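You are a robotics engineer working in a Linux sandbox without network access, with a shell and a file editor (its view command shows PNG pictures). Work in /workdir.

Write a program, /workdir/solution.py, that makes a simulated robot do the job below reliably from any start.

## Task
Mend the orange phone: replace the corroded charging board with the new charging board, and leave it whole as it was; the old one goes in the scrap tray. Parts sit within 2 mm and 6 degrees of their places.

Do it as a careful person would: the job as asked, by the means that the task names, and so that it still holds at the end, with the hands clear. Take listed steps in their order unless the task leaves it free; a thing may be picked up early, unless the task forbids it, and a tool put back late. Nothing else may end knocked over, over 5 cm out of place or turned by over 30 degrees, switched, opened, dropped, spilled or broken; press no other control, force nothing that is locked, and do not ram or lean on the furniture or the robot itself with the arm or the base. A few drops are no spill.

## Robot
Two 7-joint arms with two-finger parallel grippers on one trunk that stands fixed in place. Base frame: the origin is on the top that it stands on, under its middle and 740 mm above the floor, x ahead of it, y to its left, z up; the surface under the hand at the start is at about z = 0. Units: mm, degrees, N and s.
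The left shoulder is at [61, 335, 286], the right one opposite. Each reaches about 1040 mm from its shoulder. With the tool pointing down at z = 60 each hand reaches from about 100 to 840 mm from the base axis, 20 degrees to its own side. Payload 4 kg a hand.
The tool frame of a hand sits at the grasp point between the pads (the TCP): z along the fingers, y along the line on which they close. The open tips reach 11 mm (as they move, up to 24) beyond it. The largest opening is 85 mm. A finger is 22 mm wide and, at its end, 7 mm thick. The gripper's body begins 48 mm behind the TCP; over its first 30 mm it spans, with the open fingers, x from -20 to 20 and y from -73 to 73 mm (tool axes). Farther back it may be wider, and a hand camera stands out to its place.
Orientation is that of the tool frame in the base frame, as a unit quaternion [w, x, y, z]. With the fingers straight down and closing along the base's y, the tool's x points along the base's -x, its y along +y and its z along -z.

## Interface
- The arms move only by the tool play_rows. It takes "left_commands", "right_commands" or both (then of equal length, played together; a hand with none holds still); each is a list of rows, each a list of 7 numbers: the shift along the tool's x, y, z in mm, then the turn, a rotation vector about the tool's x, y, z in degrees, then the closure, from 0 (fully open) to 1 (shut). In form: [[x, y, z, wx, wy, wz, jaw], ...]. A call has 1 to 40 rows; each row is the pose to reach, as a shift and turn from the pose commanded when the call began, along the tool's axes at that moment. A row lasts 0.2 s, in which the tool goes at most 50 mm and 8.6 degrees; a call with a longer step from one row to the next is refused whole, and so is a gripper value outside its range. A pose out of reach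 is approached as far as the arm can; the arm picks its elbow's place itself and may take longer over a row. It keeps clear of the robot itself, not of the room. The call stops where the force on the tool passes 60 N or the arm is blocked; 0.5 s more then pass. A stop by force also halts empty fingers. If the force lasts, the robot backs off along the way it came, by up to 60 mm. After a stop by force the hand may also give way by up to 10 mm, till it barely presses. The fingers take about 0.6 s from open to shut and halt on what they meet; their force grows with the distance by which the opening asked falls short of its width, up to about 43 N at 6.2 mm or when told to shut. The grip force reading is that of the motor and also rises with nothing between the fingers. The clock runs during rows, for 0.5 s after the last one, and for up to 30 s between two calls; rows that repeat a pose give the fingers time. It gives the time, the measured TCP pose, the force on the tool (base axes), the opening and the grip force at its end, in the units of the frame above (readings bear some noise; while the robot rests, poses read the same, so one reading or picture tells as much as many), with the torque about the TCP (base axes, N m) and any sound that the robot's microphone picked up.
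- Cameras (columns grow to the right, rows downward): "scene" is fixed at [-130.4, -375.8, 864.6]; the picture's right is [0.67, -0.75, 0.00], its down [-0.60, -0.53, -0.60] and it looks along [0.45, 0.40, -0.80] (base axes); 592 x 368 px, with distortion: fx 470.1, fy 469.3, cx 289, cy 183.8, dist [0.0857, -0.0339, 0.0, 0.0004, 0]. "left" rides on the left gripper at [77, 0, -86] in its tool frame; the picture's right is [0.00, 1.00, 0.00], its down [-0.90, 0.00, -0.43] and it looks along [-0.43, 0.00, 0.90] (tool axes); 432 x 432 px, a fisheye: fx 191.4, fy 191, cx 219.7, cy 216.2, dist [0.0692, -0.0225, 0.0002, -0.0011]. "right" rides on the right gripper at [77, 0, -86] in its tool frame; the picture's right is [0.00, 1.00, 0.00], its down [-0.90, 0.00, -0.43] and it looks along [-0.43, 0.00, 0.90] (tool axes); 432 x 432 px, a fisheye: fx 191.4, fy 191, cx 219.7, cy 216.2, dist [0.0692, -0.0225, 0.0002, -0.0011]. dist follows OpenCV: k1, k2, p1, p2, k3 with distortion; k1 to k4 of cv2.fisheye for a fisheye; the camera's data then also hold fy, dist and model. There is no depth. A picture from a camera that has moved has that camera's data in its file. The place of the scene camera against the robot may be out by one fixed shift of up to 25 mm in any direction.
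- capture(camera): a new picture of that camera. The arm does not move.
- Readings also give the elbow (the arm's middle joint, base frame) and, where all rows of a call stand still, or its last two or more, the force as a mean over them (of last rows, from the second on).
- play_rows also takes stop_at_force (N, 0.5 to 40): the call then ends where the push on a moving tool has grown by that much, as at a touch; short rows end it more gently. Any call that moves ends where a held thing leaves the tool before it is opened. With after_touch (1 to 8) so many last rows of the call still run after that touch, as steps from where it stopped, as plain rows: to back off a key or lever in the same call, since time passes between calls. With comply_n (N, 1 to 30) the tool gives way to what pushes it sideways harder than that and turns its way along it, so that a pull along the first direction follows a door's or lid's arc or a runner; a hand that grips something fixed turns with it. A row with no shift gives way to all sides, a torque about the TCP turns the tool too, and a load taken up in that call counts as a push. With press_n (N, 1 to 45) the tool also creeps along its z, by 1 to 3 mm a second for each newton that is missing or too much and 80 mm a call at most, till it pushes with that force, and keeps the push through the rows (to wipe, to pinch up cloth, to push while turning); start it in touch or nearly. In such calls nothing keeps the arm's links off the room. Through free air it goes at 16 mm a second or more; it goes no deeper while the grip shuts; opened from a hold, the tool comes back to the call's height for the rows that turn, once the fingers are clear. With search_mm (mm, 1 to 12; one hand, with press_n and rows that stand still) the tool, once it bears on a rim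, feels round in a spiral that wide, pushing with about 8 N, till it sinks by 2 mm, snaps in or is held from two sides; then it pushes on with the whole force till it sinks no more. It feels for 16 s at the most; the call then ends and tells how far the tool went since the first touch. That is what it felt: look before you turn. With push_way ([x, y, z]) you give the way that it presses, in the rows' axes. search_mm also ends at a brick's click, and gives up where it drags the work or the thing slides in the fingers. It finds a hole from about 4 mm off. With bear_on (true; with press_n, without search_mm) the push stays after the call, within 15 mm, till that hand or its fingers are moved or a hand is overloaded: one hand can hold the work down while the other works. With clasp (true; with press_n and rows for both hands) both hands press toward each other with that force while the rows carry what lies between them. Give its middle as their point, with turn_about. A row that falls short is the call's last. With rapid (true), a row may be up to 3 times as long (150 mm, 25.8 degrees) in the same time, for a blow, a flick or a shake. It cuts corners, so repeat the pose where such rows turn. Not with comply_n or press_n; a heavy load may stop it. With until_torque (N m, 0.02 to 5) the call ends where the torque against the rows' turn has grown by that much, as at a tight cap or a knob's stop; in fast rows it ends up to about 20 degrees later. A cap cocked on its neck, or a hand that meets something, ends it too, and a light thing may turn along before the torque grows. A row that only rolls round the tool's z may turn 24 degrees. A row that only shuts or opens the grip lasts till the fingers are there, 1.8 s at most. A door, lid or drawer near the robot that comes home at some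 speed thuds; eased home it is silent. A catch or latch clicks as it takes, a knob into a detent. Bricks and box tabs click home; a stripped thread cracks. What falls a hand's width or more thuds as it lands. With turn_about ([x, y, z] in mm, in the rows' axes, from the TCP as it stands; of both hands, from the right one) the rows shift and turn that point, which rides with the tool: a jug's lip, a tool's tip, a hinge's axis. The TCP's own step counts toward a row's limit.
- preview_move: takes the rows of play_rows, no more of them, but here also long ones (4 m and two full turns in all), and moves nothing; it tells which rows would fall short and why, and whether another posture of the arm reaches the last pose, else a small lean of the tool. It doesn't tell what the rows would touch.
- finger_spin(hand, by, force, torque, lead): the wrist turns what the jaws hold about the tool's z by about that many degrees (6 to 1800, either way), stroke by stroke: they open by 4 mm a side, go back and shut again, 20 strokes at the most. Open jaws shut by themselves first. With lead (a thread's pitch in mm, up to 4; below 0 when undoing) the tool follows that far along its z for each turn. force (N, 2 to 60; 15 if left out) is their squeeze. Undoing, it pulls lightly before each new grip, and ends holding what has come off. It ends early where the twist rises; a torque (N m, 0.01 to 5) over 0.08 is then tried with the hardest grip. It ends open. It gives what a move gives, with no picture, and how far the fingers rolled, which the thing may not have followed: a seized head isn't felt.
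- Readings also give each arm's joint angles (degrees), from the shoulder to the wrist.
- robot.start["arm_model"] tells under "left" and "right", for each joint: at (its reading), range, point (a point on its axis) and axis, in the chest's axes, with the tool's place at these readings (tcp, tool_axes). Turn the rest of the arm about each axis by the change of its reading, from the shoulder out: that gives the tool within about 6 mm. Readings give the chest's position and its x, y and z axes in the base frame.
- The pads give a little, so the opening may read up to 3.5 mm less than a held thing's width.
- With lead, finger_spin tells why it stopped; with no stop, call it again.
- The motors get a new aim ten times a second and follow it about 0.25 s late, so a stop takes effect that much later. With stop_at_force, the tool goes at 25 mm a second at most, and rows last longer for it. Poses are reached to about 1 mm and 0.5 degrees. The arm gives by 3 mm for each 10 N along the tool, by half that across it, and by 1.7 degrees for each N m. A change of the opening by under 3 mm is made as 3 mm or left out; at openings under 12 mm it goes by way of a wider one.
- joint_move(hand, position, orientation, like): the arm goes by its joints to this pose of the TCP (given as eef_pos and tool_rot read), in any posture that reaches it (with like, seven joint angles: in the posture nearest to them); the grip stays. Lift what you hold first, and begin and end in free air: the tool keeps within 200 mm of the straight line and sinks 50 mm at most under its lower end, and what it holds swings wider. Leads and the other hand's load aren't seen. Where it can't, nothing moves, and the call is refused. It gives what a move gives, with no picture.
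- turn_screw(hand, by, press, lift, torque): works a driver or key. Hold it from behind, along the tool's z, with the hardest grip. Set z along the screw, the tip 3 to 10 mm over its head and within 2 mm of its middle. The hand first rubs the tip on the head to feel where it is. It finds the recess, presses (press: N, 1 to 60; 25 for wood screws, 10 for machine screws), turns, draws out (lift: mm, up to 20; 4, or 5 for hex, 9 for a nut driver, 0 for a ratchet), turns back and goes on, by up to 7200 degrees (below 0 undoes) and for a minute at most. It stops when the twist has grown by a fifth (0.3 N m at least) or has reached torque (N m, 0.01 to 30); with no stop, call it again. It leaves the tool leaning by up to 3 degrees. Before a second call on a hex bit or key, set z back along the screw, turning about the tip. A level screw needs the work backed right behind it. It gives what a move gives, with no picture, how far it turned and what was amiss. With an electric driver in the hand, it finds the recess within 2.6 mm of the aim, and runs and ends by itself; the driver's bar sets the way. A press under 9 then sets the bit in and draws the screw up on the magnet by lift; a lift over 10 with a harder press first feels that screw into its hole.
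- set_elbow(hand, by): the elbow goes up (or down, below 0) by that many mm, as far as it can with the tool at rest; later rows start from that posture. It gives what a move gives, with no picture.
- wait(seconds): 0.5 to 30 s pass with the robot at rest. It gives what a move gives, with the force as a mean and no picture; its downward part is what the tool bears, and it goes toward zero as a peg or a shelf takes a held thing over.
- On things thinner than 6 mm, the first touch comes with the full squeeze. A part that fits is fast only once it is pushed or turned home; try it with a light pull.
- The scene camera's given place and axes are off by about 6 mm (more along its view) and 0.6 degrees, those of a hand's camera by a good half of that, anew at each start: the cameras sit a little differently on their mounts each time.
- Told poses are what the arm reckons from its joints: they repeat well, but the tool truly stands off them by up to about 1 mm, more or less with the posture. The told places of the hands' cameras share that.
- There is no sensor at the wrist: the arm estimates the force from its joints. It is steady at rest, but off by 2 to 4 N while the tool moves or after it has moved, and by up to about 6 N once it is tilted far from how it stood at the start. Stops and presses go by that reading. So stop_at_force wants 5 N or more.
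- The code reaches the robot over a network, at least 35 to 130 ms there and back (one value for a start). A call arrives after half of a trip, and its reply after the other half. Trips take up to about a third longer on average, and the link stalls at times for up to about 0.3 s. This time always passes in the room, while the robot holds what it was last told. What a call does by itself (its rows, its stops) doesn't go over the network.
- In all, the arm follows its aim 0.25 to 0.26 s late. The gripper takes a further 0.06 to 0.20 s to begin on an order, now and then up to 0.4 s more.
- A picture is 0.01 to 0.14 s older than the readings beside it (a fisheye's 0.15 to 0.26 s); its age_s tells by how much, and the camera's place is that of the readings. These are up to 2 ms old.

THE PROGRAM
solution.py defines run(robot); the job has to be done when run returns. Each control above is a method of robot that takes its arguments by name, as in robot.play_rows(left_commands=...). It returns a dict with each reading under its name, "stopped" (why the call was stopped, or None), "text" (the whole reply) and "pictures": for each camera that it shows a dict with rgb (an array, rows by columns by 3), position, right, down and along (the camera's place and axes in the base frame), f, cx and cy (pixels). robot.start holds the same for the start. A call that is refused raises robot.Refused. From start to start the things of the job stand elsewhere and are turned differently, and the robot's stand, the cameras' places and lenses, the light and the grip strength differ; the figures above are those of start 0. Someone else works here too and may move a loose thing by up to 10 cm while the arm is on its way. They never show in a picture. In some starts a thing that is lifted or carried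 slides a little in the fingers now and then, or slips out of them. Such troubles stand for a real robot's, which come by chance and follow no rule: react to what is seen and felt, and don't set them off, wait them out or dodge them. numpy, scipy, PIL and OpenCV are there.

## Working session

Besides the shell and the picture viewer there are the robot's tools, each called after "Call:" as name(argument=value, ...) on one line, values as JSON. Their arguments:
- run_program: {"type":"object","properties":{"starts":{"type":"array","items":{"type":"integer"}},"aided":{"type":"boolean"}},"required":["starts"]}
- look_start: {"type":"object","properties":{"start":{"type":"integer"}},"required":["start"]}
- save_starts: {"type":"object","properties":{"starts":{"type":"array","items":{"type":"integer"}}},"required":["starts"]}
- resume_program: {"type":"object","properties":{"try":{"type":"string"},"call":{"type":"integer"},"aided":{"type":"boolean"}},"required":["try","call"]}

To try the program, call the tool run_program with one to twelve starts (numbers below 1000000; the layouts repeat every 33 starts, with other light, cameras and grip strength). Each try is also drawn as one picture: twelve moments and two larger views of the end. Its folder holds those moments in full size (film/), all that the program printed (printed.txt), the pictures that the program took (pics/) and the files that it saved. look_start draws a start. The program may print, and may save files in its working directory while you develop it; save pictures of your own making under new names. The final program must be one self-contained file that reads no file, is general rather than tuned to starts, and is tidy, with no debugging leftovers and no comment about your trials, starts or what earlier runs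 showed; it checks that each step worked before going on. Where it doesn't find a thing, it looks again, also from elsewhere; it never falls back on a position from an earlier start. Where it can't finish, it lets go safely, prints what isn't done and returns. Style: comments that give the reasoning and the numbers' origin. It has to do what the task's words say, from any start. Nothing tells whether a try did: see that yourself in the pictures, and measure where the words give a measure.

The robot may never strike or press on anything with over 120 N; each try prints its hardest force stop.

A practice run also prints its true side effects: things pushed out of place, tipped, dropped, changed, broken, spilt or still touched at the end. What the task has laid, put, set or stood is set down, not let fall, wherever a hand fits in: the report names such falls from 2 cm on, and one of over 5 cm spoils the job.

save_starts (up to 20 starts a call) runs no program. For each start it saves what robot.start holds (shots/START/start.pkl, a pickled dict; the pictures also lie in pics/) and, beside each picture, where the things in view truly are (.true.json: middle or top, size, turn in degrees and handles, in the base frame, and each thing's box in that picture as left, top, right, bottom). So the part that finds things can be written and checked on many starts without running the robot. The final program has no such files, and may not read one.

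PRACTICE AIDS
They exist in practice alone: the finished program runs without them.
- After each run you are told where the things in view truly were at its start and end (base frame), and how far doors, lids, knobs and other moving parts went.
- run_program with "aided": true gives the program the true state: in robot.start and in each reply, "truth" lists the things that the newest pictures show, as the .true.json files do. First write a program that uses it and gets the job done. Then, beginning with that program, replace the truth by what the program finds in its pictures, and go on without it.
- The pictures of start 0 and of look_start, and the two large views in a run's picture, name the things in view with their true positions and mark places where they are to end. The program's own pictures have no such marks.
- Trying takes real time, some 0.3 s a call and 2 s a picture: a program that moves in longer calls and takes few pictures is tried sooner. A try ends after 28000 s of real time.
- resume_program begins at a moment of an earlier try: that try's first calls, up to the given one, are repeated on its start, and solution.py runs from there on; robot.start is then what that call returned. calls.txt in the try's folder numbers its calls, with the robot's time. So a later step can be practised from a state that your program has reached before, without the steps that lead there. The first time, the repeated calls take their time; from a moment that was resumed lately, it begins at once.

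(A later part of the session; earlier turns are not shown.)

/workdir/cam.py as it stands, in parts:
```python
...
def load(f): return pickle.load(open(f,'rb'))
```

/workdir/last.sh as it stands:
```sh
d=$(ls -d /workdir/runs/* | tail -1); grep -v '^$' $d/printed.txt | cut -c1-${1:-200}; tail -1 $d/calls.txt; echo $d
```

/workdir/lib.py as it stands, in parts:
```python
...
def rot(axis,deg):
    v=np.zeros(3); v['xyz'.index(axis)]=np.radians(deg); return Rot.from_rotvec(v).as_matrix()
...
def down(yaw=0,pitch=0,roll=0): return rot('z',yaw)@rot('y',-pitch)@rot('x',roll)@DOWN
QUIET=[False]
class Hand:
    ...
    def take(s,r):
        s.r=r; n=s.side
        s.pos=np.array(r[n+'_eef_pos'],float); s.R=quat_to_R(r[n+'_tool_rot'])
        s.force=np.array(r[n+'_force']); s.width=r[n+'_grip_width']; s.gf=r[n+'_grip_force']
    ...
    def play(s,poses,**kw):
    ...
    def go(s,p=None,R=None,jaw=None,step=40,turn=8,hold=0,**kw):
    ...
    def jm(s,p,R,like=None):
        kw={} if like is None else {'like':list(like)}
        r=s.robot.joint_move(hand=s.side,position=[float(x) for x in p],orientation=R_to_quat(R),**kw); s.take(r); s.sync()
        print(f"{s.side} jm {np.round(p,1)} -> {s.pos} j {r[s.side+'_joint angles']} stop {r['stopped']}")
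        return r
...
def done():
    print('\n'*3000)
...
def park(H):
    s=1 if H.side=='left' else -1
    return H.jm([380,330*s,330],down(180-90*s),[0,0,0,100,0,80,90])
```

View /workdir/v/a.png

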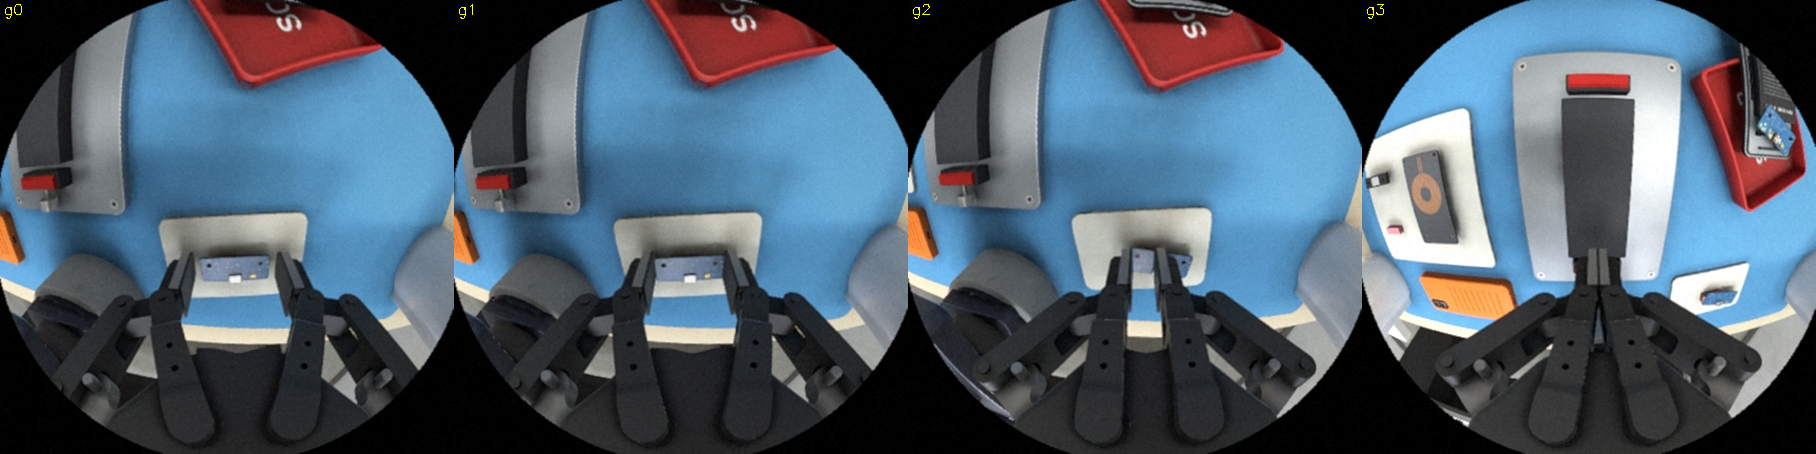

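View /workdir/runs/010_start0/film.png

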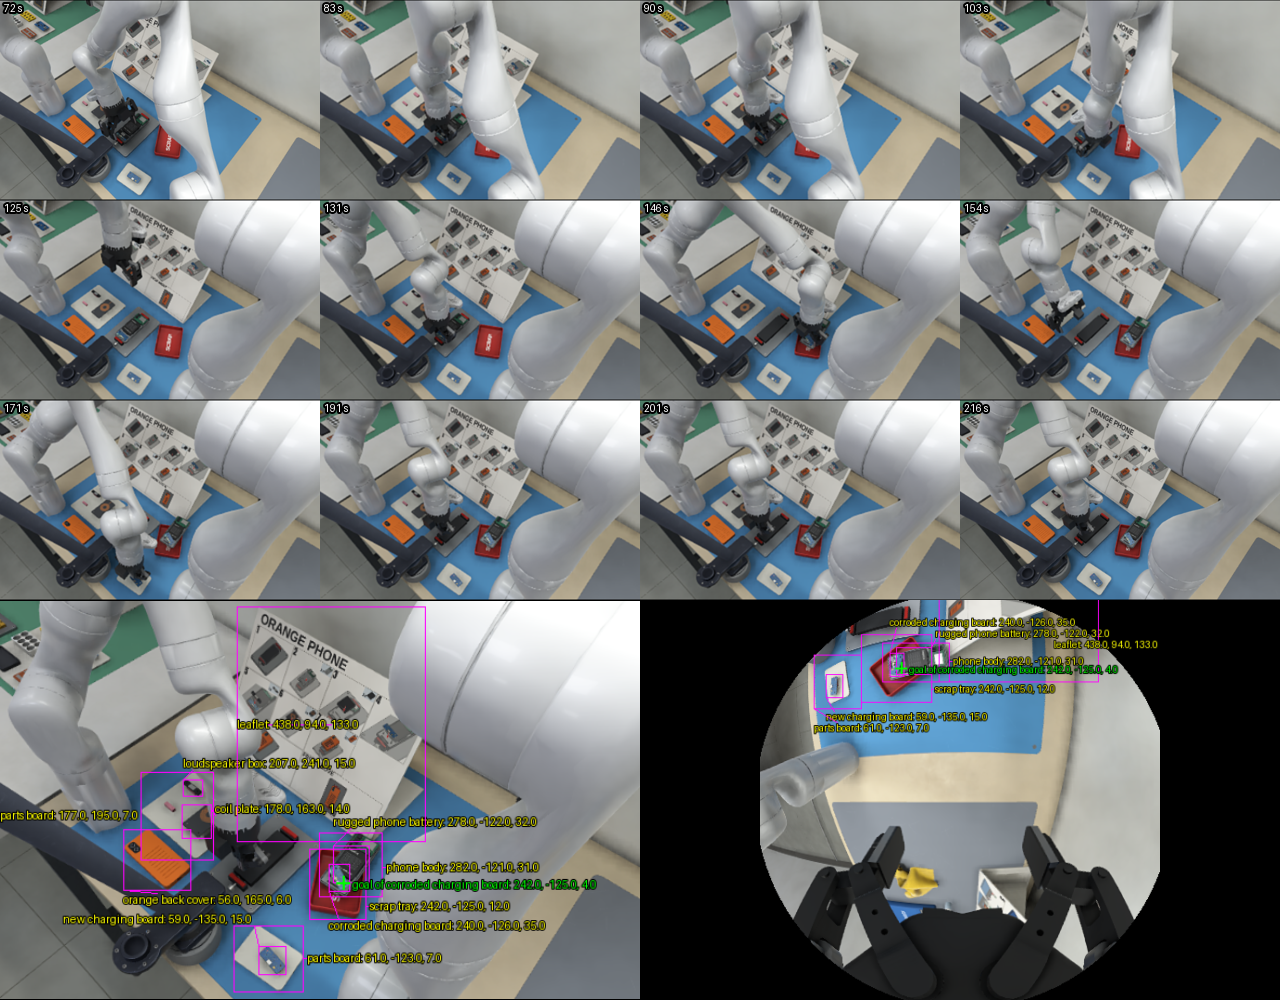

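```bash
cd /workdir; cat > e7.py <<'E'
def run(robot):
    L=Hand(robot,'left'); R=Hand(robot,'right')
    L.go([400,330,340]); park(L)
    L.jm([220,60,250],down(180),[60,10,0,110,0,60,-60]); c=np.array([142,10,75.]); L.go(c)
    QUIET[0]=True; D=[]
    def rec(tag,q):
        D.append((tag,q-c,L.pos-c,Rot.from_matrix(L.R@down(180).T).as_rotvec(degrees=True),np.array(L.r['left_joint angles']),np.array(L.r['left_elbow'])))
    for ax in range(2):
        for d in np.arange(0,5,0.25):
            q=c.copy(); q[ax]+=d; L.go(q); rec('creep%d'%ax,q)
    for ax in range(2):
        for d in np.arange(0,2.1,0.25):
            q=c.copy(); q[ax]+=d; L.play([(q+[4,4,4],L.cR,0)]*2+[(q,L.cR,0)]*2); rec('diag%d'%ax,q)
    for d in range(6):
        q=c.copy(); L.play([(q+[4,4,4],L.cR,0)]*2+[(q,L.cR,0)]*2); rec('rep',q)
    for d in np.arange(0,10,.5):
        q=c.copy(); q[2]-=d; L.go(q); rec('z',q)
    pickle.dump(D,open('D.pkl','wb'))
    done()
E
cat lib.py e7.py > solution.py
```

```text
(no output)
```

Call:
run_program(starts=[0], aided=true)

```text
start 0: the program ran to its end; ended at 101 s after 88 calls; force stops 0; side effects: none; picture: runs/011_start0/film.png
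truly, at the start (base frame, mm): new charging board middle [61.0, -123.0, 15.0], turned -82.0 degrees; phone body middle [187.0, 10.0, 31.0], turned -90.0 degrees; orange back cover middle [187.0, 10.0, 34.0], turned -90.0 degrees; scrap tray top [241.0, -125.0, 4.0], turned 31.0 degrees; leaflet middle [437.0, 94.0, 133.0], turned -91.0 degrees; scrap tray middle [241.0, -125.0, 12.0], turned 31.0 degrees; parts board middle [177.0, 195.0, 7.0], turned -90.0 degrees
truly, at the end (base frame, mm): new charging board middle [61.0, -123.0, 15.0], turned -82.0 degrees; phone body middle [187.0, 10.0, 31.0], turned -90.0 degrees; orange back cover middle [187.0, 10.0, 34.0], turned -90.0 degrees; scrap tray top [241.0, -125.0, 4.0], turned 31.0 degrees; parts board middle [61.0, -123.0, 7.0], turned -82.0 degrees; scrap tray middle [241.0, -125.0, 12.0], turned 31.0 degrees; parts board middle [177.0, 195.0, 7.0], turned -90.0 degrees; leaflet middle [437.0, 94.0, 133.0], turned -91.0 degrees
```

```bash
cd /workdir; d=$(ls -d runs/* | tail -1); python3 - <<E
import pickle,numpy as np
np.set_printoptions(precision=2,suppress=True,linewidth=200)
last=None
for t,q,p,w,j,e in pickle.load(open('$d/D.pkl','rb')):
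    if last is None or np.abs(p-last).max()>0.15 or t[:4] in('diag','rep'): print(t,*q.round(2),'|',*p.round(1),'|',*w.round(1),'|',*j)
    last=p
E
```

```text
creep0 0.0 0.0 0.0 | 0.6 -0.2 0.4 | 0.0 0.1 -0.2 | 72.5 26.2 -3.6 126.2 3.2 27.6 -78.3
creep0 1.0 0.0 0.0 | 2.0 -0.6 0.3 | 0.0 0.1 -0.2 | 72.2 26.3 -3.6 126.1 3.2 27.7 -78.1
creep0 2.5 0.0 0.0 | 2.7 0.4 0.3 | 0.0 0.1 -0.2 | 72.0 26.3 -3.6 126.2 3.2 27.6 -77.9
creep0 3.0 0.0 0.0 | 3.3 -0.3 0.5 | 0.0 0.1 -0.2 | 72.0 26.3 -3.6 126.0 3.2 27.7 -77.8
creep0 4.25 0.0 0.0 | 4.2 0.2 0.4 | 0.0 0.1 -0.2 | 71.8 26.3 -3.6 126.1 3.2 27.6 -77.7
creep1 0.0 0.0 0.0 | 0.0 -0.2 0.3 | 0.0 0.1 -0.3 | 72.6 26.2 -3.5 126.3 3.2 27.5 -78.4
creep1 0.0 1.25 0.0 | -0.7 0.8 0.1 | 0.0 0.1 -0.3 | 72.7 26.2 -3.6 126.5 3.2 27.4 -78.4
creep1 0.0 1.75 0.0 | 0.2 1.3 0.1 | 0.0 0.1 -0.2 | 72.5 26.2 -3.6 126.5 3.2 27.4 -78.3
creep1 0.0 2.75 0.0 | -0.6 2.1 0.2 | 0.0 0.1 -0.3 | 72.6 26.1 -3.6 126.7 3.2 27.3 -78.3
creep1 0.0 3.5 0.0 | 0.3 2.9 0.0 | 0.0 0.1 -0.2 | 72.4 26.1 -3.6 126.8 3.2 27.2 -78.2
creep1 0.0 4.25 0.0 | -0.5 3.7 0.0 | 0.0 0.1 -0.2 | 72.5 26.0 -3.6 126.9 3.2 27.2 -78.3
creep1 0.0 4.5 0.0 | -0.2 3.2 -0.1 | 0.0 0.1 -0.3 | 72.4 26.1 -3.6 126.9 3.2 27.2 -78.2
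diag0 0.0 0.0 0.0 | -0.6 -1.4 0.2 | 0.0 0.1 -0.3 | 72.7 26.3 -3.5 126.1 3.2 27.7 -78.4
diag0 0.25 0.0 0.0 | -0.4 -1.3 0.1 | 0.0 0.1 -0.3 | 72.7 26.4 -3.5 126.1 3.1 27.6 -78.4
diag0 0.5 0.0 0.0 | 0.1 -1.2 0.3 | 0.0 0.1 -0.3 | 72.7 26.4 -3.5 126.1 3.1 27.6 -78.3
diag0 0.75 0.0 0.0 | 0.4 -1.1 0.0 | 0.0 0.1 -0.3 | 72.6 26.4 -3.5 126.1 3.1 27.6 -78.2
diag0 1.0 0.0 0.0 | 0.6 -1.0 -0.1 | 0.0 0.1 -0.3 | 72.6 26.4 -3.5 126.1 3.1 27.5 -78.2
diag0 1.25 0.0 0.0 | 0.9 -0.8 0.3 | 0.0 0.1 -0.3 | 72.5 26.3 -3.5 126.1 3.1 27.6 -78.1
diag0 1.5 0.0 0.0 | 0.9 -1.1 -0.4 | 0.0 0.1 -0.3 | 72.6 26.5 -3.4 126.1 3.1 27.5 -78.1
diag0 1.75 0.0 0.0 | 1.2 -0.9 0.1 | 0.0 0.1 -0.3 | 72.5 26.4 -3.4 126.1 3.1 27.6 -78.1
diag0 2.0 0.0 0.0 | 1.4 -0.8 0.1 | 0.0 0.1 -0.3 | 72.5 26.4 -3.4 126.1 3.1 27.6 -78.0
diag1 0.0 0.0 0.0 | -0.4 -1.1 0.1 | 0.0 0.1 -0.3 | 72.8 26.3 -3.4 126.1 3.0 27.6 -78.3
diag1 0.0 0.25 0.0 | -1.0 -1.0 0.3 | 0.0 0.1 -0.3 | 73.0 26.3 -3.3 126.1 3.0 27.6 -78.4
diag1 0.0 0.5 0.0 | -0.9 -0.9 0.1 | 0.0 0.1 -0.3 | 72.9 26.3 -3.3 126.2 3.0 27.6 -78.3
diag1 0.0 0.75 0.0 | -0.4 0.0 0.1 | 0.0 0.1 -0.3 | 72.9 26.3 -3.3 126.3 3.0 27.5 -78.2
diag1 0.0 1.0 0.0 | -0.2 -0.4 -0.3 | 0.0 0.1 -0.3 | 72.9 26.4 -3.3 126.2 3.0 27.5 -78.2
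diag1 0.0 1.25 0.0 | -0.9 0.3 0.3 | 0.0 0.1 -0.3 | 73.0 26.2 -3.3 126.4 2.9 27.5 -78.3
diag1 0.0 1.5 0.0 | -0.5 0.4 -0.1 | 0.0 0.1 -0.3 | 72.8 26.3 -3.3 126.4 2.9 27.4 -78.1
diag1 0.0 1.75 0.0 | -0.5 0.2 0.3 | 0.0 0.1 -0.3 | 72.9 26.2 -3.2 126.4 2.9 27.4 -78.1
diag1 0.0 2.0 0.0 | -0.6 0.5 0.3 | 0.0 0.1 -0.3 | 72.9 26.2 -3.2 126.5 2.9 27.4 -78.1
rep 0.0 0.0 0.0 | -0.7 -1.4 0.0 | 0.0 0.1 -0.3 | 73.1 26.3 -3.2 126.1 2.9 27.6 -78.2
rep 0.0 0.0 0.0 | -0.2 -1.9 0.1 | 0.0 0.1 -0.3 | 73.0 26.4 -3.2 126.0 2.8 27.7 -78.1
rep 0.0 0.0 0.0 | -1.1 -1.5 -0.1 | 0.0 0.1 -0.3 | 73.1 26.4 -3.2 126.1 2.8 27.6 -78.2
rep 0.0 0.0 0.0 | -1.2 -1.5 0.2 | 0.0 0.1 -0.3 | 73.1 26.3 -3.1 126.1 2.8 27.6 -78.2
rep 0.0 0.0 0.0 | -0.9 -1.5 0.3 | 0.0 0.1 -0.3 | 73.1 26.3 -3.1 126.1 2.8 27.7 -78.1
rep 0.0 0.0 0.0 | -0.6 -1.8 -0.4 | 0.0 0.1 -0.3 | 73.1 26.5 -3.1 126.0 2.8 27.6 -78.1
z 0.0 0.0 -1.0 | -0.5 -1.8 -1.3 | 0.0 0.1 -0.3 | 73.1 26.6 -3.1 126.1 2.8 27.3 -78.1
z 0.0 0.0 -2.0 | -0.4 -1.6 -2.4 | 0.0 0.1 -0.3 | 73.1 26.8 -3.1 126.2 2.8 27.2 -78.1
z 0.0 0.0 -3.0 | -0.5 -1.6 -3.6 | 0.0 0.1 -0.3 | 73.1 26.9 -3.1 126.2 2.8 27.0 -78.1
z 0.0 0.0 -4.0 | -0.4 -1.9 -4.6 | 0.0 0.1 -0.3 | 73.1 27.1 -3.0 126.2 2.8 26.8 -78.1
z 0.0 0.0 -5.0 | -0.3 -1.9 -5.4 | 0.0 0.1 -0.3 | 73.1 27.2 -3.0 126.3 2.8 26.6 -78.1
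z 0.0 0.0 -6.0 | -0.6 -1.7 -6.3 | 0.0 0.1 -0.3 | 73.2 27.4 -3.0 126.3 2.9 26.4 -78.1
z 0.0 0.0 -7.0 | -0.3 -2.1 -7.4 | 0.0 0.1 -0.3 | 73.2 27.5 -3.0 126.4 2.9 26.2 -78.1
z 0.0 0.0 -8.0 | -0.3 -1.8 -8.4 | 0.0 0.1 -0.3 | 73.2 27.7 -2.9 126.4 2.9 26.0 -78.1
z 0.0 0.0 -9.0 | -0.3 -2.2 -9.3 | 0.0 0.1 -0.3 | 73.2 27.8 -2.9 126.5 2.9 25.8 -78.1
```

```bash
cd /workdir; cat > e7.py <<'E'
def run(robot):
    L=Hand(robot,'left'); R=Hand(robot,'right')
    L.go([400,330,340]); park(L)
    L.jm([220,60,250],down(180),[60,10,0,110,0,60,-60]); c=np.array([142,10,75.]); L.go(c)
    QUIET[0]=True; D=[]
    rng=np.random.default_rng(0)
    def rec(tag,q):
        D.append((tag,q-c,L.pos-c,Rot.from_matrix(L.R@down(180).T).as_rotvec(degrees=True),np.array(L.r['left_joint angles']),np.array(L.r['left_elbow'])))
    R0=down(180); W=np.array([0,0,-309.])
    for ax in 'xy':
        for d in np.arange(0,0.42,0.03):
            Rn=rot(ax,d)@R0; q=c+R0@W-Rn@W
            L.go(q,Rn); rec('wrist'+ax,q)
        L.go(c,R0)
    for d in np.arange(0,1.5,0.1):
        L.go(c,rot('z',d)@R0); rec('yaw',c+[0,0,d])
    L.go(c,R0)
    for name,kick in [('up',[0,0,2]),('diag',[2,2,2])]:
        for d in range(14):
            L.play([(c+kick,L.cR,0),(c,L.cR,0)]); rec('diag'+name,c)
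    for d in range(8):
        L.play([(c+[0,0,8],L.cR,0)]*2+[(c+[0,0,z],L.cR,0) for z in (6,4,3,2,1,0,0,0)]); rec('diagslow',c)
    for d in range(6):
        L.take(robot.wait(seconds=1)); rec('diagwait',c)
    pickle.dump(D,open('D.pkl','wb'))
    done()
E
cat lib.py e7.py > solution.py
```

```text
(no output)
```

Call:
run_program(starts=[0], aided=true)

```text
start 0: the program ran to its end; ended at 115 s after 92 calls; force stops 0; side effects: none; picture: runs/012_start0/film.png
truly, at the start (base frame, mm): new charging board middle [61.0, -123.0, 15.0], turned -82.0 degrees; phone body middle [187.0, 10.0, 31.0], turned -90.0 degrees; orange back cover middle [187.0, 10.0, 34.0], turned -90.0 degrees; scrap tray top [241.0, -125.0, 4.0], turned 31.0 degrees; leaflet middle [437.0, 94.0, 133.0], turned -91.0 degrees; scrap tray middle [241.0, -125.0, 12.0], turned 31.0 degrees; parts board middle [177.0, 195.0, 7.0], turned -90.0 degrees
truly, at the end (base frame, mm): new charging board middle [61.0, -123.0, 15.0], turned -82.0 degrees; phone body middle [187.0, 10.0, 31.0], turned -90.0 degrees; orange back cover middle [187.0, 10.0, 34.0], turned -90.0 degrees; scrap tray top [241.0, -125.0, 4.0], turned 31.0 degrees; parts board middle [61.0, -123.0, 7.0], turned -82.0 degrees; scrap tray middle [241.0, -125.0, 12.0], turned 31.0 degrees; parts board middle [177.0, 195.0, 7.0], turned -90.0 degrees; leaflet middle [437.0, 94.0, 133.0], turned -91.0 degrees
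```

```bash
cd /workdir; d=$(ls -d runs/* | tail -1); python3 - <<E
import pickle,numpy as np
np.set_printoptions(precision=2,suppress=True,linewidth=200)
last=None; lt=None
for t,q,p,w,j,e in pickle.load(open('$d/D.pkl','rb')):
    if t!=lt: print('\n',t,end=': '); lt=t
    if t[:4]=='diag': print('(',*p.round(1),')',end=' ')
    elif last is None or np.abs(np.r_[p,3*w]-last).max()>0.15: print('\n ',*q.round(2),'|',*p.round(1),'|',*w.round(1),'|',*j,end='')
    last=np.r_[p,3*w]
E
```

```text
 wristx: 
  0.0 0.0 0.0 | -0.1 -0.8 0.0 | -0.0 -0.1 0.3 | 71.7 26.4 -5.0 126.1 4.9 27.6 -80.9
  0.0 0.65 0.0 | 0.7 0.0 -0.2 | -0.0 -0.1 0.3 | 71.5 26.4 -5.0 126.2 4.9 27.6 -80.7
  0.0 0.81 0.0 | -0.1 0.6 -0.2 | -0.0 -0.1 0.3 | 71.6 26.3 -5.0 126.4 5.0 27.5 -80.8
  0.0 1.78 0.01 | 0.3 1.9 0.0 | -0.0 -0.1 0.3 | 71.5 26.2 -5.0 126.6 5.0 27.3 -80.7
 wristy: 
  0.0 0.0 0.0 | 0.3 -0.4 0.2 | -0.0 -0.1 0.3 | 71.6 26.4 -5.0 126.2 4.9 27.6 -80.8
  -0.65 0.0 0.0 | -0.8 -0.2 -0.2 | -0.3 0.3 0.3 | 71.0 26.3 -5.4 126.5 4.5 27.2 -80.2
  -0.81 0.0 0.0 | -0.8 -0.2 0.0 | -0.3 0.3 0.3 | 71.0 26.3 -5.5 126.5 4.5 27.2 -80.2
  -1.62 0.0 0.0 | -1.8 -0.8 0.2 | -0.3 0.3 0.3 | 71.2 26.3 -5.4 126.4 4.5 27.2 -80.4
  -1.78 0.0 0.01 | -2.2 0.1 -0.1 | -0.3 0.3 0.3 | 71.3 26.3 -5.4 126.6 4.5 27.1 -80.5
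 yaw: 
  0.0 0.0 0.0 | -0.2 -0.2 -0.2 | -0.3 0.3 0.3 | 70.9 26.3 -5.5 126.4 4.5 27.2 -80.1
  0.0 0.0 0.5 | -0.1 0.0 -0.2 | -0.1 0.1 0.7 | 71.5 26.4 -5.0 126.3 4.7 27.4 -80.8
  0.0 0.0 0.6 | -0.1 0.0 0.0 | -0.1 0.1 0.7 | 71.5 26.3 -5.0 126.3 4.7 27.4 -80.8
  0.0 0.0 0.8 | -0.2 -0.1 -0.1 | -0.1 0.1 1.1 | 71.6 26.3 -4.9 126.3 4.5 27.4 -81.2
  0.0 0.0 1.3 | -0.1 -0.1 -0.1 | -0.1 0.1 1.7 | 71.7 26.3 -4.7 126.3 4.4 27.4 -81.5
 diagup: ( -0.5 -0.6 0.3 ) ( -0.2 -0.5 0.1 ) ( -0.2 -0.5 0.1 ) ( -0.2 -0.4 -0.1 ) ( -0.1 -0.2 0.6 ) ( -0.1 0.0 0.6 ) ( -0.1 -0.1 0.3 ) ( 0.0 -0.4 0.3 ) ( 0.0 -0.1 0.6 ) ( 0.0 0.0 0.6 ) ( -0.3 -0.2 0.3 ) ( -0.3 -0.3 0.2 ) ( -0.2 0.1 0.0 ) ( -0.2 0.4 0.5 ) 
 diagdiag: ( -0.3 0.1 0.5 ) ( -0.4 -0.2 0.5 ) ( -0.4 -0.1 0.4 ) ( -0.3 -0.1 0.3 ) ( -0.2 0.0 0.2 ) ( -0.7 -0.5 0.8 ) ( -0.4 -0.3 0.3 ) ( -0.5 -0.3 0.3 ) ( -0.3 -0.1 0.8 ) ( -0.4 -0.3 0.7 ) ( -0.3 -0.2 0.6 ) ( -0.2 -0.3 0.6 ) ( -0.1 -0.3 0.6 ) ( -0.3 -0.5 0.2 ) 
 diagslow: ( -0.3 -0.3 0.2 ) ( -0.3 -0.2 0.4 ) ( -0.3 -0.3 0.4 ) ( -0.3 -0.2 0.2 ) ( -0.4 -0.3 0.9 ) ( -0.4 -0.2 0.3 ) ( -0.4 -0.4 0.7 ) ( -0.4 -0.3 0.4 ) 
 diagwait: ( -0.4 -0.4 0.5 ) ( -0.4 -0.4 0.5 ) ( -0.4 -0.4 0.5 ) ( -0.4 -0.4 0.5 ) ( -0.4 -0.4 0.5 ) ( -0.4 -0.4 0.5 ) 
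```

```bash
cd /workdir; cat > lib2.py <<'E'
import numpy as np, cv2, pickle
from scipy.spatial.transform import Rotation as Rot
def spin(deg): return Rot.from_euler('z',deg,degrees=True).as_matrix()
def down(yaw=0): return spin(yaw)@np.diag([1.,-1,-1])
def tip(w): return 24.1-57.15+np.sqrt(57.15**2-max(0,w/2-5)**2)+0.3*min(1,w/46)
class Arm:
    def __init__(s,robot,side):
        s.robot=robot; s.side=side; s.read(robot.start); s.jaw=0. if s.width>80 else 1.
    def read(s,r):
        s.r=r; n=s.side; w,x,y,z=r[n+'_tool_rot']
        s.pos=np.array(r[n+'_eef_pos'],float); s.R=Rot.from_quat([x,y,z,w]).as_matrix()
        s.force=np.array(r[n+'_force']); s.width=r[n+'_grip_width']
        if 'heard' in r['text']: print('HEARD',r.get('heard'),r['clock'])
        return r
    def play(s,steps,**kw):
        rows=[[*map(float,s.R.T@d),*map(float,s.R.T@w),s.jaw] for d,w in steps]
        r=s.read(s.robot.play_rows(**{s.side+'_commands':rows},**kw))
        if r['stopped'] and 'as much as was asked' not in r['stopped']: print('STOP',r['stopped'])
        return r
    def err(s,p,R): return np.asarray(p,float)-s.pos, Rot.from_matrix(R@s.R.T).as_rotvec(degrees=True)
    def move(s,p,yaw=0,step=40,R=None):
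        R=down(yaw) if R is None else R
        for _ in range(3):
            d,w=s.err(p,R); n=max(1,int(np.ceil(max(np.linalg.norm(d)/step,np.linalg.norm(w)/8))))
            r=s.play([(d*k/n,w*k/n) for k in [*range(1,n+1),n]])
            d,w=s.err(p,R)
            if r['stopped'] or (np.linalg.norm(d)<2 and np.linalg.norm(w)<1): return r
        print('SHORT',p,s.pos,r['text'][-300:])
    def settle(s,p,yaw=0,tol=0.2,tolz=0.35):
        for i in range(15):
            d,w=s.err(p,down(yaw)); turn=abs(w[2])>0.17 or np.hypot(*w[:2])>0.45
            if np.hypot(*d[:2])<tol and abs(d[2])<tolz and not turn: break
            g=1 if i==0 else 0.75
            w=g*w*turn
            s.play([(g*d+[0,0,2.2],w+np.array([0,0,1.2])*turn),(g*d,w),(g*d,w)])
        s.its=i; return i
    def open(s,w):
        s.jaw=float(np.clip(1-w/85,0,1)); z=np.zeros(3); return s.play([(z,z)]*2)
    def shift(s,d,step=10,**kw):
        d=np.asarray(d,float); n=int(np.ceil(np.linalg.norm(d)/step)); return s.play([(d*k/n,np.zeros(3)) for k in range(1,n+1)],**kw)
    def touch(s,depth,f=5,step=1): return bool(s.shift([0,0,-depth],step,stop_at_force=f)['stopped'])
    def jm(s,p,yaw,like):
        x,y,z,w=Rot.from_matrix(down(yaw)).as_quat()
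        s.read(s.robot.joint_move(hand=s.side,position=[float(v) for v in p],orientation=[w,x,y,z],like=like))
    def park(s):
        k=1 if s.side=='left' else -1; s.jm([380,330*k,330],-90*k,[0,0,0,100,0,80,90])
    def enter(s):
        k=1 if s.side=='left' else -1; s.jm([220,60*k,250],0,[60,10,0,110,0,60,-60])
    def snap(s,name=None):
        r=s.robot.capture(camera=s.side); s.read(r); p=r['pictures'][s.side]
        if name: pickle.dump({'pic':p,'pos':s.pos,'R':s.R,'truth':r.get('truth'),'w':s.width},open(f'{name}.pkl','wb'))
        return p
    def say(s,t=''): print(t,s.pos,'F',s.force,'w',s.width,'its',getattr(s,'its',None))
def done(): print('\n'*3000)
E
cat > e8.py <<'E'
def take(A,p,w,yaw=0,pull=18):
    A.move(np.add(p,[0,0,18]),yaw); A.open(w+8); A.move(p,yaw,step=8); A.settle(p,yaw); A.open(0); A.say('grip')
    A.shift([0,0,pull],2); A.say('lifted')
def put(A,p,w,yaw=0):
    A.move([p[0],p[1],A.pos[2]],yaw); A.move(np.add(p,[0,0,5]),yaw,step=10); A.touch(12); A.say('put'); A.open(w+8); A.move([p[0],p[1],75],yaw)
def run(robot):
    L=Arm(robot,'left'); R=Arm(robot,'right')
    for A,k in((L,1),(R,-1)): A.move([400,330*k,340],180); A.park()
    R.enter()
    take(R,[187,10,51],58); R.move([177,160,70]); put(R,[55,165,23],58,90); R.move([177,160,75])
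    take(R,[178,10,55],48); put(R,[178,163,31],48)
    take(R,[142,10,53.3],48); put(R,[207,241,35],48)
    R.move([220,-60,250]); R.park(); L.enter()
    L.move([142,10,70])
    for w in [50,52,54]:
        L.open(w); L.move([142,10,57]); L.settle([142,10,57]); L.touch(12); L.say(f'lip {w} tipz {L.pos[2]-tip(L.width):.2f}'); L.move([142,10,62])
    for x,w in [(190,46),(190,50),(190,20),(270,20)]:
        L.move([x,10,70]); L.open(w); L.settle([x,10,65]); L.touch(40); L.say(f'probe {x} {w} tipz {L.pos[2]-tip(L.width):.2f}'); L.move([x,10,70])
    take(L,[142,10,52.6],46); put(L,[241,-125,26],46)
    for y in [0,2,3,4]:
        L.move([142,10+y,70]); L.open(44); L.move([142,10+y,57]); L.settle([142,10+y,57]); L.touch(12); L.say(f'lip {y} tipz {L.pos[2]-tip(L.width):.2f}'); L.move([142,10,70])
    p=np.array([61,-123,31.5])+spin(8)@[4,0,0]
    L.move([150,-100,70]); L.move(p+[0,0,38],8); take(L,p,46,8,36); L.snap('held'); L.move([150,-100,68]); L.move([142,10,66]); L.snap('hover')
    for ax in range(2):
        for d in [-2,-1.5,-1,-.5,0,.5,1,1.5,2]:
            q=np.array([142,10,59.]); q[ax]+=d; L.move(q); L.settle(q); L.touch(9); L.say(f'ins {ax} {d}'); L.shift([0,0,60-L.pos[2]],3)
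    L.snap('after')
    done()
E
cat lib2.py e8.py > solution.py
```

```text
(no output)
```

Call:
run_program(starts=[0], aided=true)

```text
start 0: the program crashed; ended at 361 s after 233 calls; force stops 1, the hardest at 64 N; side effects: mend board is still touched; picture: runs/013_start0/film.png
truly, at the start (base frame, mm): new charging board middle [61.0, -123.0, 15.0], turned -82.0 degrees; phone body middle [187.0, 10.0, 31.0], turned -90.0 degrees; orange back cover middle [187.0, 10.0, 34.0], turned -90.0 degrees; scrap tray top [241.0, -125.0, 4.0], turned 31.0 degrees; leaflet middle [437.0, 94.0, 133.0], turned -91.0 degrees; scrap tray middle [241.0, -125.0, 12.0], turned 31.0 degrees; parts board middle [177.0, 195.0, 7.0], turned -90.0 degrees
truly, at the end (base frame, mm): rugged phone battery middle [279.0, -127.0, 32.0], turned -85.0 degrees; new charging board middle [60.0, -124.0, 52.0], turned -82.0 degrees; coil plate middle [178.0, 163.0, 14.0], turned -90.0 degrees; phone body middle [282.0, -127.0, 31.0], turned -85.0 degrees; orange back cover middle [55.0, 164.0, 6.0], turned 0.0 degrees; scrap tray top [242.0, -129.0, 4.0], turned 32.0 degrees; parts board middle [61.0, -123.0, 7.0], turned -82.0 degrees; scrap tray middle [242.0, -129.0, 12.0], turned 32.0 degrees; parts board middle [177.0, 195.0, 7.0], turned -90.0 degrees; leaflet middle [437.0, 94.0, 133.0], turned -91.0 degrees
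 0.6 -0.7] w 57.9 its 0
put [ 55.8 165.4  23.8] F [ 1.3 -0.2  2.4] w 57.9 its 0
grip [178.    9.9  55.4] F [ 1.3  0.7 -0.1] w 48.0 its 9
lifted [178.2   9.8  73.3] F [ 1.2  0.3 -0.7] w 48.0 its 9
put [178.3 162.3  31.8] F [0.5 0.3 1.1] w 48.0 its 9
grip [142.   10.   53.4] F [1.4 1.  0.3] w 48.0 its 5
lifted [142.4   9.8  71.7] F [ 1.7 -0.3 -0.8] w 48.0 its 5
put [207.9 241.3  34.9] F [1.5 0.6 2.6] w 48.0 its 5
lip 50 tipz 29.79 [141.7  10.2  50.5] F [0.  1.3 0.3] w 50.4 its 14
lip 52 tipz 29.69 [142.4  10.5  50.7] F [0.5 2.2 3.8] w 48.8 its 5
lip 54 tipz 28.06 [141.6   9.5  47.8] F [0.6 0.  1.5] w 55.2 its 7
probe 190 46 tipz 30.18 [190.3   9.9  51.6] F [-1.   0.6 -0.1] w 46.4 its 14
probe 190 50 tipz 29.59 [190.   10.   50.3] F [0.2 0.3 0.8] w 50.4 its 3
probe 190 20 tipz 37.09 [189.9   9.3  61.1] F [0.3 1.4 1.2] w 20.0 its 2
probe 270 20 tipz 27.99 [270.3   9.8  52. ] F [1.  0.8 0.9] w 20.0 its 10
grip [141.9   9.8  54.2] F [0.1 1.7 2.4] w 36.0 its 14
HEARD pop 261.4
lifted [141.6   9.9  71. ] F [-0.6  0.7 -2.7] w 36.0 its 14
STOP stopped in row 3 (left hand): the force on the tool passed its limit at 64 N (the readings are from after the stop); the commanded pose is now the measured one
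put [ 240.4 -124.6   41.2] F [-1.2  2.1  0. ] w 36.0 its 14
lip 0 tipz 24.00 [142.4   9.8  45.8] F [1.  1.5 1.5] w 44.0 its 8
lip 2 tipz 24.00 [142.3  11.8  45.8] F [-0.9  1.8  1.1] w 44.0 its 9
lip 3 tipz 24.00 [141.8  12.9  45.8] F [-0.4  1.   1.6] w 44.0 its 4
lip 4 tipz 24.20 [141.8  14.7  46. ] F [-0.8  1.4 -0.1] w 44.0 its 14
grip [  64.9 -122.5   31.5] F [-0.2  0.6 -0.4] w 46.1 its 2
lifted [  64.6 -123.2   68. ] F [-0.5  1.1 -1.5] w 46.1 its 2
Traceback (most recent call last):
  File "solution.py", line 77, in run
    L.move([150,-100,70]); L.move(p+[0,0,38],8); take(L,p,46,8,36); L.snap('held'); L.move([150,-100,68]); L.move([142,10,66]); L.snap('hover')
                                                                    ~~~~~~^^^^^^^^
  File "solution.py", line 50, in snap
    r=s.robot.capture(camera=s.side); s.read(r); p=r['pictures'][s.side]
                                      ~~~~~~^^^
  File "solution.py", line 10, in read
    s.r=r; n=s.side; w,x,y,z=r[n+'_tool_rot']
                             ~^^^^^^^^^^^^^^^
KeyError: 'left_tool_rot'
```

```bash
cd /workdir; sh last.sh 120
```

```text
grip [186.8   9.8  51.6] F [ 2.  -0.9  3.4] w 57.9 its 0
HEARD pop 30.9
lifted [186.3  10.7  69.2] F [ 1.2  0.6 -0.7] w 57.9 its 0
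put [ 55.8 165.4  23.8] F [ 1.3 -0.2  2.4] w 57.9 its 0
grip [178.    9.9  55.4] F [ 1.3  0.7 -0.1] w 48.0 its 9
lifted [178.2   9.8  73.3] F [ 1.2  0.3 -0.7] w 48.0 its 9
put [178.3 162.3  31.8] F [0.5 0.3 1.1] w 48.0 its 9
grip [142.   10.   53.4] F [1.4 1.  0.3] w 48.0 its 5
lifted [142.4   9.8  71.7] F [ 1.7 -0.3 -0.8] w 48.0 its 5
put [207.9 241.3  34.9] F [1.5 0.6 2.6] w 48.0 its 5
lip 50 tipz 29.79 [141.7  10.2  50.5] F [0.  1.3 0.3] w 50.4 its 14
lip 52 tipz 29.69 [142.4  10.5  50.7] F [0.5 2.2 3.8] w 48.8 its 5
lip 54 tipz 28.06 [141.6   9.5  47.8] F [0.6 0.  1.5] w 55.2 its 7
probe 190 46 tipz 30.18 [190.3   9.9  51.6] F [-1.   0.6 -0.1] w 46.4 its 14
probe 190 50 tipz 29.59 [190.   10.   50.3] F [0.2 0.3 0.8] w 50.4 its 3
probe 190 20 tipz 37.09 [189.9   9.3  61.1] F [0.3 1.4 1.2] w 20.0 its 2
probe 270 20 tipz 27.99 [270.3   9.8  52. ] F [1.  0.8 0.9] w 20.0 its 10
grip [141.9   9.8  54.2] F [0.1 1.7 2.4] w 36.0 its 14
HEARD pop 261.4
lifted [141.6   9.9  71. ] F [-0.6  0.7 -2.7] w 36.0 its 14
STOP stopped in row 3 (left hand): the force on the tool passed its limit at 64 N (the readings are from after the stop)
put [ 240.4 -124.6   41.2] F [-1.2  2.1  0. ] w 36.0 its 14
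lip 0 tipz 24.00 [142.4   9.8  45.8] F [1.  1.5 1.5] w 44.0 its 8
lip 2 tipz 24.00 [142.3  11.8  45.8] F [-0.9  1.8  1.1] w 44.0 its 9
lip 3 tipz 24.00 [141.8  12.9  45.8] F [-0.4  1.   1.6] w 44.0 its 4
lip 4 tipz 24.20 [141.8  14.7  46. ] F [-0.8  1.4 -0.1] w 44.0 its 14
grip [  64.9 -122.5   31.5] F [-0.2  0.6 -0.4] w 46.1 its 2
lifted [  64.6 -123.2   68. ] F [-0.5  1.1 -1.5] w 46.1 its 2
Traceback (most recent call last):
  File "solution.py", line 77, in run
    L.move([150,-100,70]); L.move(p+[0,0,38],8); take(L,p,46,8,36); L.snap('held'); L.move([150,-100,68]); L.move([142,1
                                                                    ~~~~~~^^^^^^^^
  File "solution.py", line 50, in snap
    r=s.robot.capture(camera=s.side); s.read(r); p=r['pictures'][s.side]
                                      ~~~~~~^^^
  File "solution.py", line 10, in read
    s.r=r; n=s.side; w,x,y,z=r[n+'_tool_rot']
                             ~^^^^^^^^^^^^^^^
KeyError: 'left_tool_rot'
233 361.1 s capture
/workdir/runs/013_start0
```

```bash
cd /workdir; python3 - <<'E'
s=open('lib2.py').read()
s=s.replace("r=s.robot.capture(camera=s.side); s.read(r); p=","r=s.robot.capture(camera=s.side); p=")
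s=s.replace("            if np.hypot(*d[:2])<tol and","            SET.append((i,s.side,*d,*w))\n            if np.hypot(*d[:2])<tol and")
s=s.replace("def done(): print","SET=[]\ndef done(): pickle.dump(SET,open('SET.pkl','wb')); print")
s=s.replace("    def shift(s","""    def grip(s,w):
        z=np.zeros(3); ws=list(np.arange(w-3,s.width-2.9,3.3)[::-1])
        for v in ws:
            s.open(v); print('  ask',round(v,1),'got',s.width,s.r[s.side+'_grip_force'],s.pos[2],s.force[2])
    def shift(s""")
open('lib2.py','w').write(s)
s=open('e8.py').read()
s=s.replace("A.open(0); A.say('grip')","A.grip(w) if w<50 else A.open(0); A.say('grip')")
a=s.index("    for w in [50,52,54]"); b=s.index("    for y in [0,2,3,4]")
s=s[:a]+"""    L.open(50); L.move([142,10,57]); L.settle([142,10,57]); L.touch(12); L.say('lip'); L.grip(46)
    if abs(L.width-46)>0.8: return done()
    L.shift([0,0,12],1,stop_at_force=8); L.say('lift'); L.shift([0,0,8]); put(L,[241,-125,26],46)
"""+s[b:]
s=s.replace("for y in [0,2,3,4]","for y in [0]")
open('e8.py','w').write(s)
E
cat lib2.py e8.py > solution.py
```

```text
(no output)
```

Call:
run_program(starts=[0], aided=true)

```text
start 0: the program ran to its end; ended at 409 s after 279 calls; force stops 0; side effects: mend board is still touched; picture: runs/014_start0/film.png
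truly, at the start (base frame, mm): new charging board middle [61.0, -123.0, 15.0], turned -82.0 degrees; phone body middle [187.0, 10.0, 31.0], turned -90.0 degrees; orange back cover middle [187.0, 10.0, 34.0], turned -90.0 degrees; scrap tray top [241.0, -125.0, 4.0], turned 31.0 degrees; leaflet middle [437.0, 94.0, 133.0], turned -91.0 degrees; scrap tray middle [241.0, -125.0, 12.0], turned 31.0 degrees; parts board middle [177.0, 195.0, 7.0], turned -90.0 degrees
truly, at the end (base frame, mm): rugged phone battery middle [184.0, 10.0, 32.0], turned -90.0 degrees; new charging board middle [137.0, 12.0, 44.0], turned -90.0 degrees; loudspeaker box middle [206.0, 241.0, 15.0], turned -90.0 degrees; coil plate middle [178.0, 164.0, 14.0], turned -90.0 degrees; phone body middle [187.0, 10.0, 31.0], turned -90.0 degrees; orange back cover middle [55.0, 166.0, 6.0], turned 0.0 degrees; corroded charging board middle [237.0, -125.0, 6.0], turned -90.0 degrees; scrap tray top [241.0, -125.0, 4.0], turned 31.0 degrees; parts board middle [61.0, -123.0, 7.0], turned -82.0 degrees; scrap tray middle [241.0, -125.0, 12.0], turned 31.0 degrees; parts board middle [177.0, 195.0, 7.0], turned -90.0 degrees; leaflet middle [437.0, 94.0, 133.0], turned -91.0 degrees
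```

```bash
cd /workdir; sh last.sh 120; python3 - <<'E'
import pickle,numpy as np
S=pickle.load(open('runs/014_start0/SET.pkl','rb'))
n=0
for k,s in enumerate(S):
    if s[0]==0:
        n+=1
        if n in(2,3,4,5,8,9): print()
    if n in(2,3,4,5,8,9): print('(%.1f %.1f %.1f|%.1f %.1f %.1f)'%s[2:],end=' ')
E
```

```text
grip [186.9   9.9  50.9] F [ 3.9 -1.9  1.6] w 57.9 its 7
HEARD pop 39.5
lifted [186.5   9.8  69.4] F [ 0.7 -0.2 -0.7] w 57.9 its 7
put [ 55.1 165.4  25.5] F [1.6 0.1 1. ] w 57.9 its 7
  ask 51.6 got 52.0 0.1 54.9 0.1
  ask 48.3 got 48.0 0.1 54.9 0.2
  ask 45.0 got 48.0 19.7 55.0 0.4
grip [177.8  10.   55. ] F [2.1 0.4 0.4] w 48.0 its 6
lifted [178.1   9.9  73. ] F [ 1.9  0.2 -0.3] w 48.0 its 6
put [178.4 163.3  31.3] F [0.6 0.9 0.3] w 48.0 its 6
  ask 51.6 got 52.0 0.0 53.7 0.9
  ask 48.3 got 48.0 0.1 53.6 0.9
  ask 45.0 got 48.0 20.2 53.7 1.1
grip [142.    9.9  53.7] F [0.6 1.8 1.1] w 48.0 its 0
lifted [141.9  10.3  71.9] F [ 1.7  0.8 -0.6] w 48.0 its 0
put [206.4 240.3  35.4] F [1.4 0.9 1.5] w 48.0 its 0
lip [141.9   9.8  50.5] F [ 0.1 -0.4  1. ] w 50.4 its 2
  ask 46.3 got 46.1 5.6 51.2 1.8
  ask 43.0 got 46.1 21.1 51.2 2.4
lift [142.    9.7  62.4] F [ 0.5  0.  -0.5] w 46.1 its 2
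put [ 240.9 -125.2   25.8] F [-0.3  0.   0.3] w 46.1 its 2
lip 0 tipz 29.72 [142.3  10.   51.4] F [0.4 0.8 0.6] w 44.8 its 0
  ask 49.6 got 49.6 0.1 31.4 0.1
  ask 46.3 got 46.4 0.2 31.3 0.0
  ask 43.0 got 46.1 20.9 31.4 0.3
grip [  64.9 -122.4   31.4] F [-0.7  1.1  0.3] w 46.1 its 2
lifted [  64.9 -122.2   67.3] F [ 0.2  1.1 -0.9] w 46.1 its 2
ins 0 -2 [139.9   9.6  57. ] F [0.8 0.4 0. ] w 46.1 its 11
ins 0 -1.5 [140.5  10.   57. ] F [-0.6  0.2  0.6] w 46.1 its 7
ins 0 -1 [141.2   9.6  56.7] F [0.6 1.5 0.2] w 46.1 its 6
ins 0 -0.5 [142.3  10.1  51.3] F [0.7 1.4 1.3] w 46.1 its 9
ins 0 0 [142.1   9.7  51.2] F [0.6 1.3 1.5] w 46.1 its 7
ins 0 0.5 [142.1  10.   51.1] F [0.2 1.1 0.3] w 46.1 its 8
ins 0 1 [142.8  10.1  51. ] F [0.3 1.2 2. ] w 46.1 its 8
ins 0 1.5 [143.    9.4  51.2] F [0.  2.4 3.5] w 46.1 its 6
ins 0 2 [143.2  10.3  51.4] F [-0.4  0.6  1.7] w 46.1 its 3
ins 1 -2 [142.2   7.6  56.9] F [-1.   0.4  0.4] w 46.1 its 14
ins 1 -1.5 [142.4   8.1  57. ] F [ 0.7  0.7 -0.5] w 46.1 its 1
ins 1 -1 [142.1   9.4  51.1] F [1.7 3.4 1.4] w 46.1 its 14
ins 1 -0.5 [142.    9.2  51.1] F [-0.7  1.3  2.8] w 46.1 its 1
ins 1 0 [142.1   9.9  51.1] F [-0.3  1.4  2.9] w 46.1 its 3
ins 1 0.5 [142.1  10.   51. ] F [0.  0.6 1.8] w 46.1 its 9
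ins 1 1 [142.2  10.2  51.3] F [-0.1  1.3  1. ] w 46.1 its 4
ins 1 1.5 [141.8  11.4  56.9] F [-0.7  1.8 -0.6] w 46.1 its 7
ins 1 2 [142.   12.   56.8] F [0.4 1.7 0.7] w 46.1 its 13
279 408.6 s capture
/workdir/runs/014_start0

(-0.9 0.2 -0.6|0.0 0.1 0.1) (1.0 0.0 0.4|0.0 0.1 0.1) (-0.7 0.2 0.2|0.0 0.1 0.1) (-0.2 0.2 0.3|0.0 0.1 0.1) (0.5 -0.7 -0.6|0.0 0.1 0.1) (-0.1 0.4 -0.1|0.0 0.1 0.1) (0.2 0.0 0.0|0.0 0.1 0.1) 
(0.1 0.1 -0.3|-0.1 0.0 0.1) 
(0.1 0.3 0.0|0.0 0.0 -0.5) (-0.2 0.2 0.4|0.0 0.0 0.2) (-0.1 -0.1 -0.2|0.0 0.0 0.0) 
(-0.1 -0.1 0.0|0.0 0.0 0.0) 
(-0.1 -0.5 0.3|0.1 -0.1 -0.1) (-0.1 -0.3 -0.2|0.1 -0.1 -0.1) (0.1 0.5 -0.2|0.1 -0.1 -0.1) (0.1 -0.7 -0.1|0.1 -0.1 -0.1) (-0.3 0.9 0.3|0.1 -0.1 -0.1) (0.4 -0.4 0.5|0.1 -0.1 -0.1) (-0.2 0.3 0.1|0.1 -0.1 -0.1) (-0.1 -0.1 0.2|0.1 -0.1 -0.1) 
(0.5 0.3 0.0|-0.2 0.3 0.5) (-0.6 -0.6 0.1|0.2 -0.1 -0.5) (0.3 0.1 0.3|-0.1 -0.3 0.0) (-0.7 -0.4 -0.2|-0.1 -0.3 0.0) (0.2 0.5 0.0|-0.1 -0.3 0.0) (-0.1 -0.7 -0.1|-0.1 -0.3 0.0) (-0.1 0.0 0.1|-0.1 -0.3 0.0) 
```

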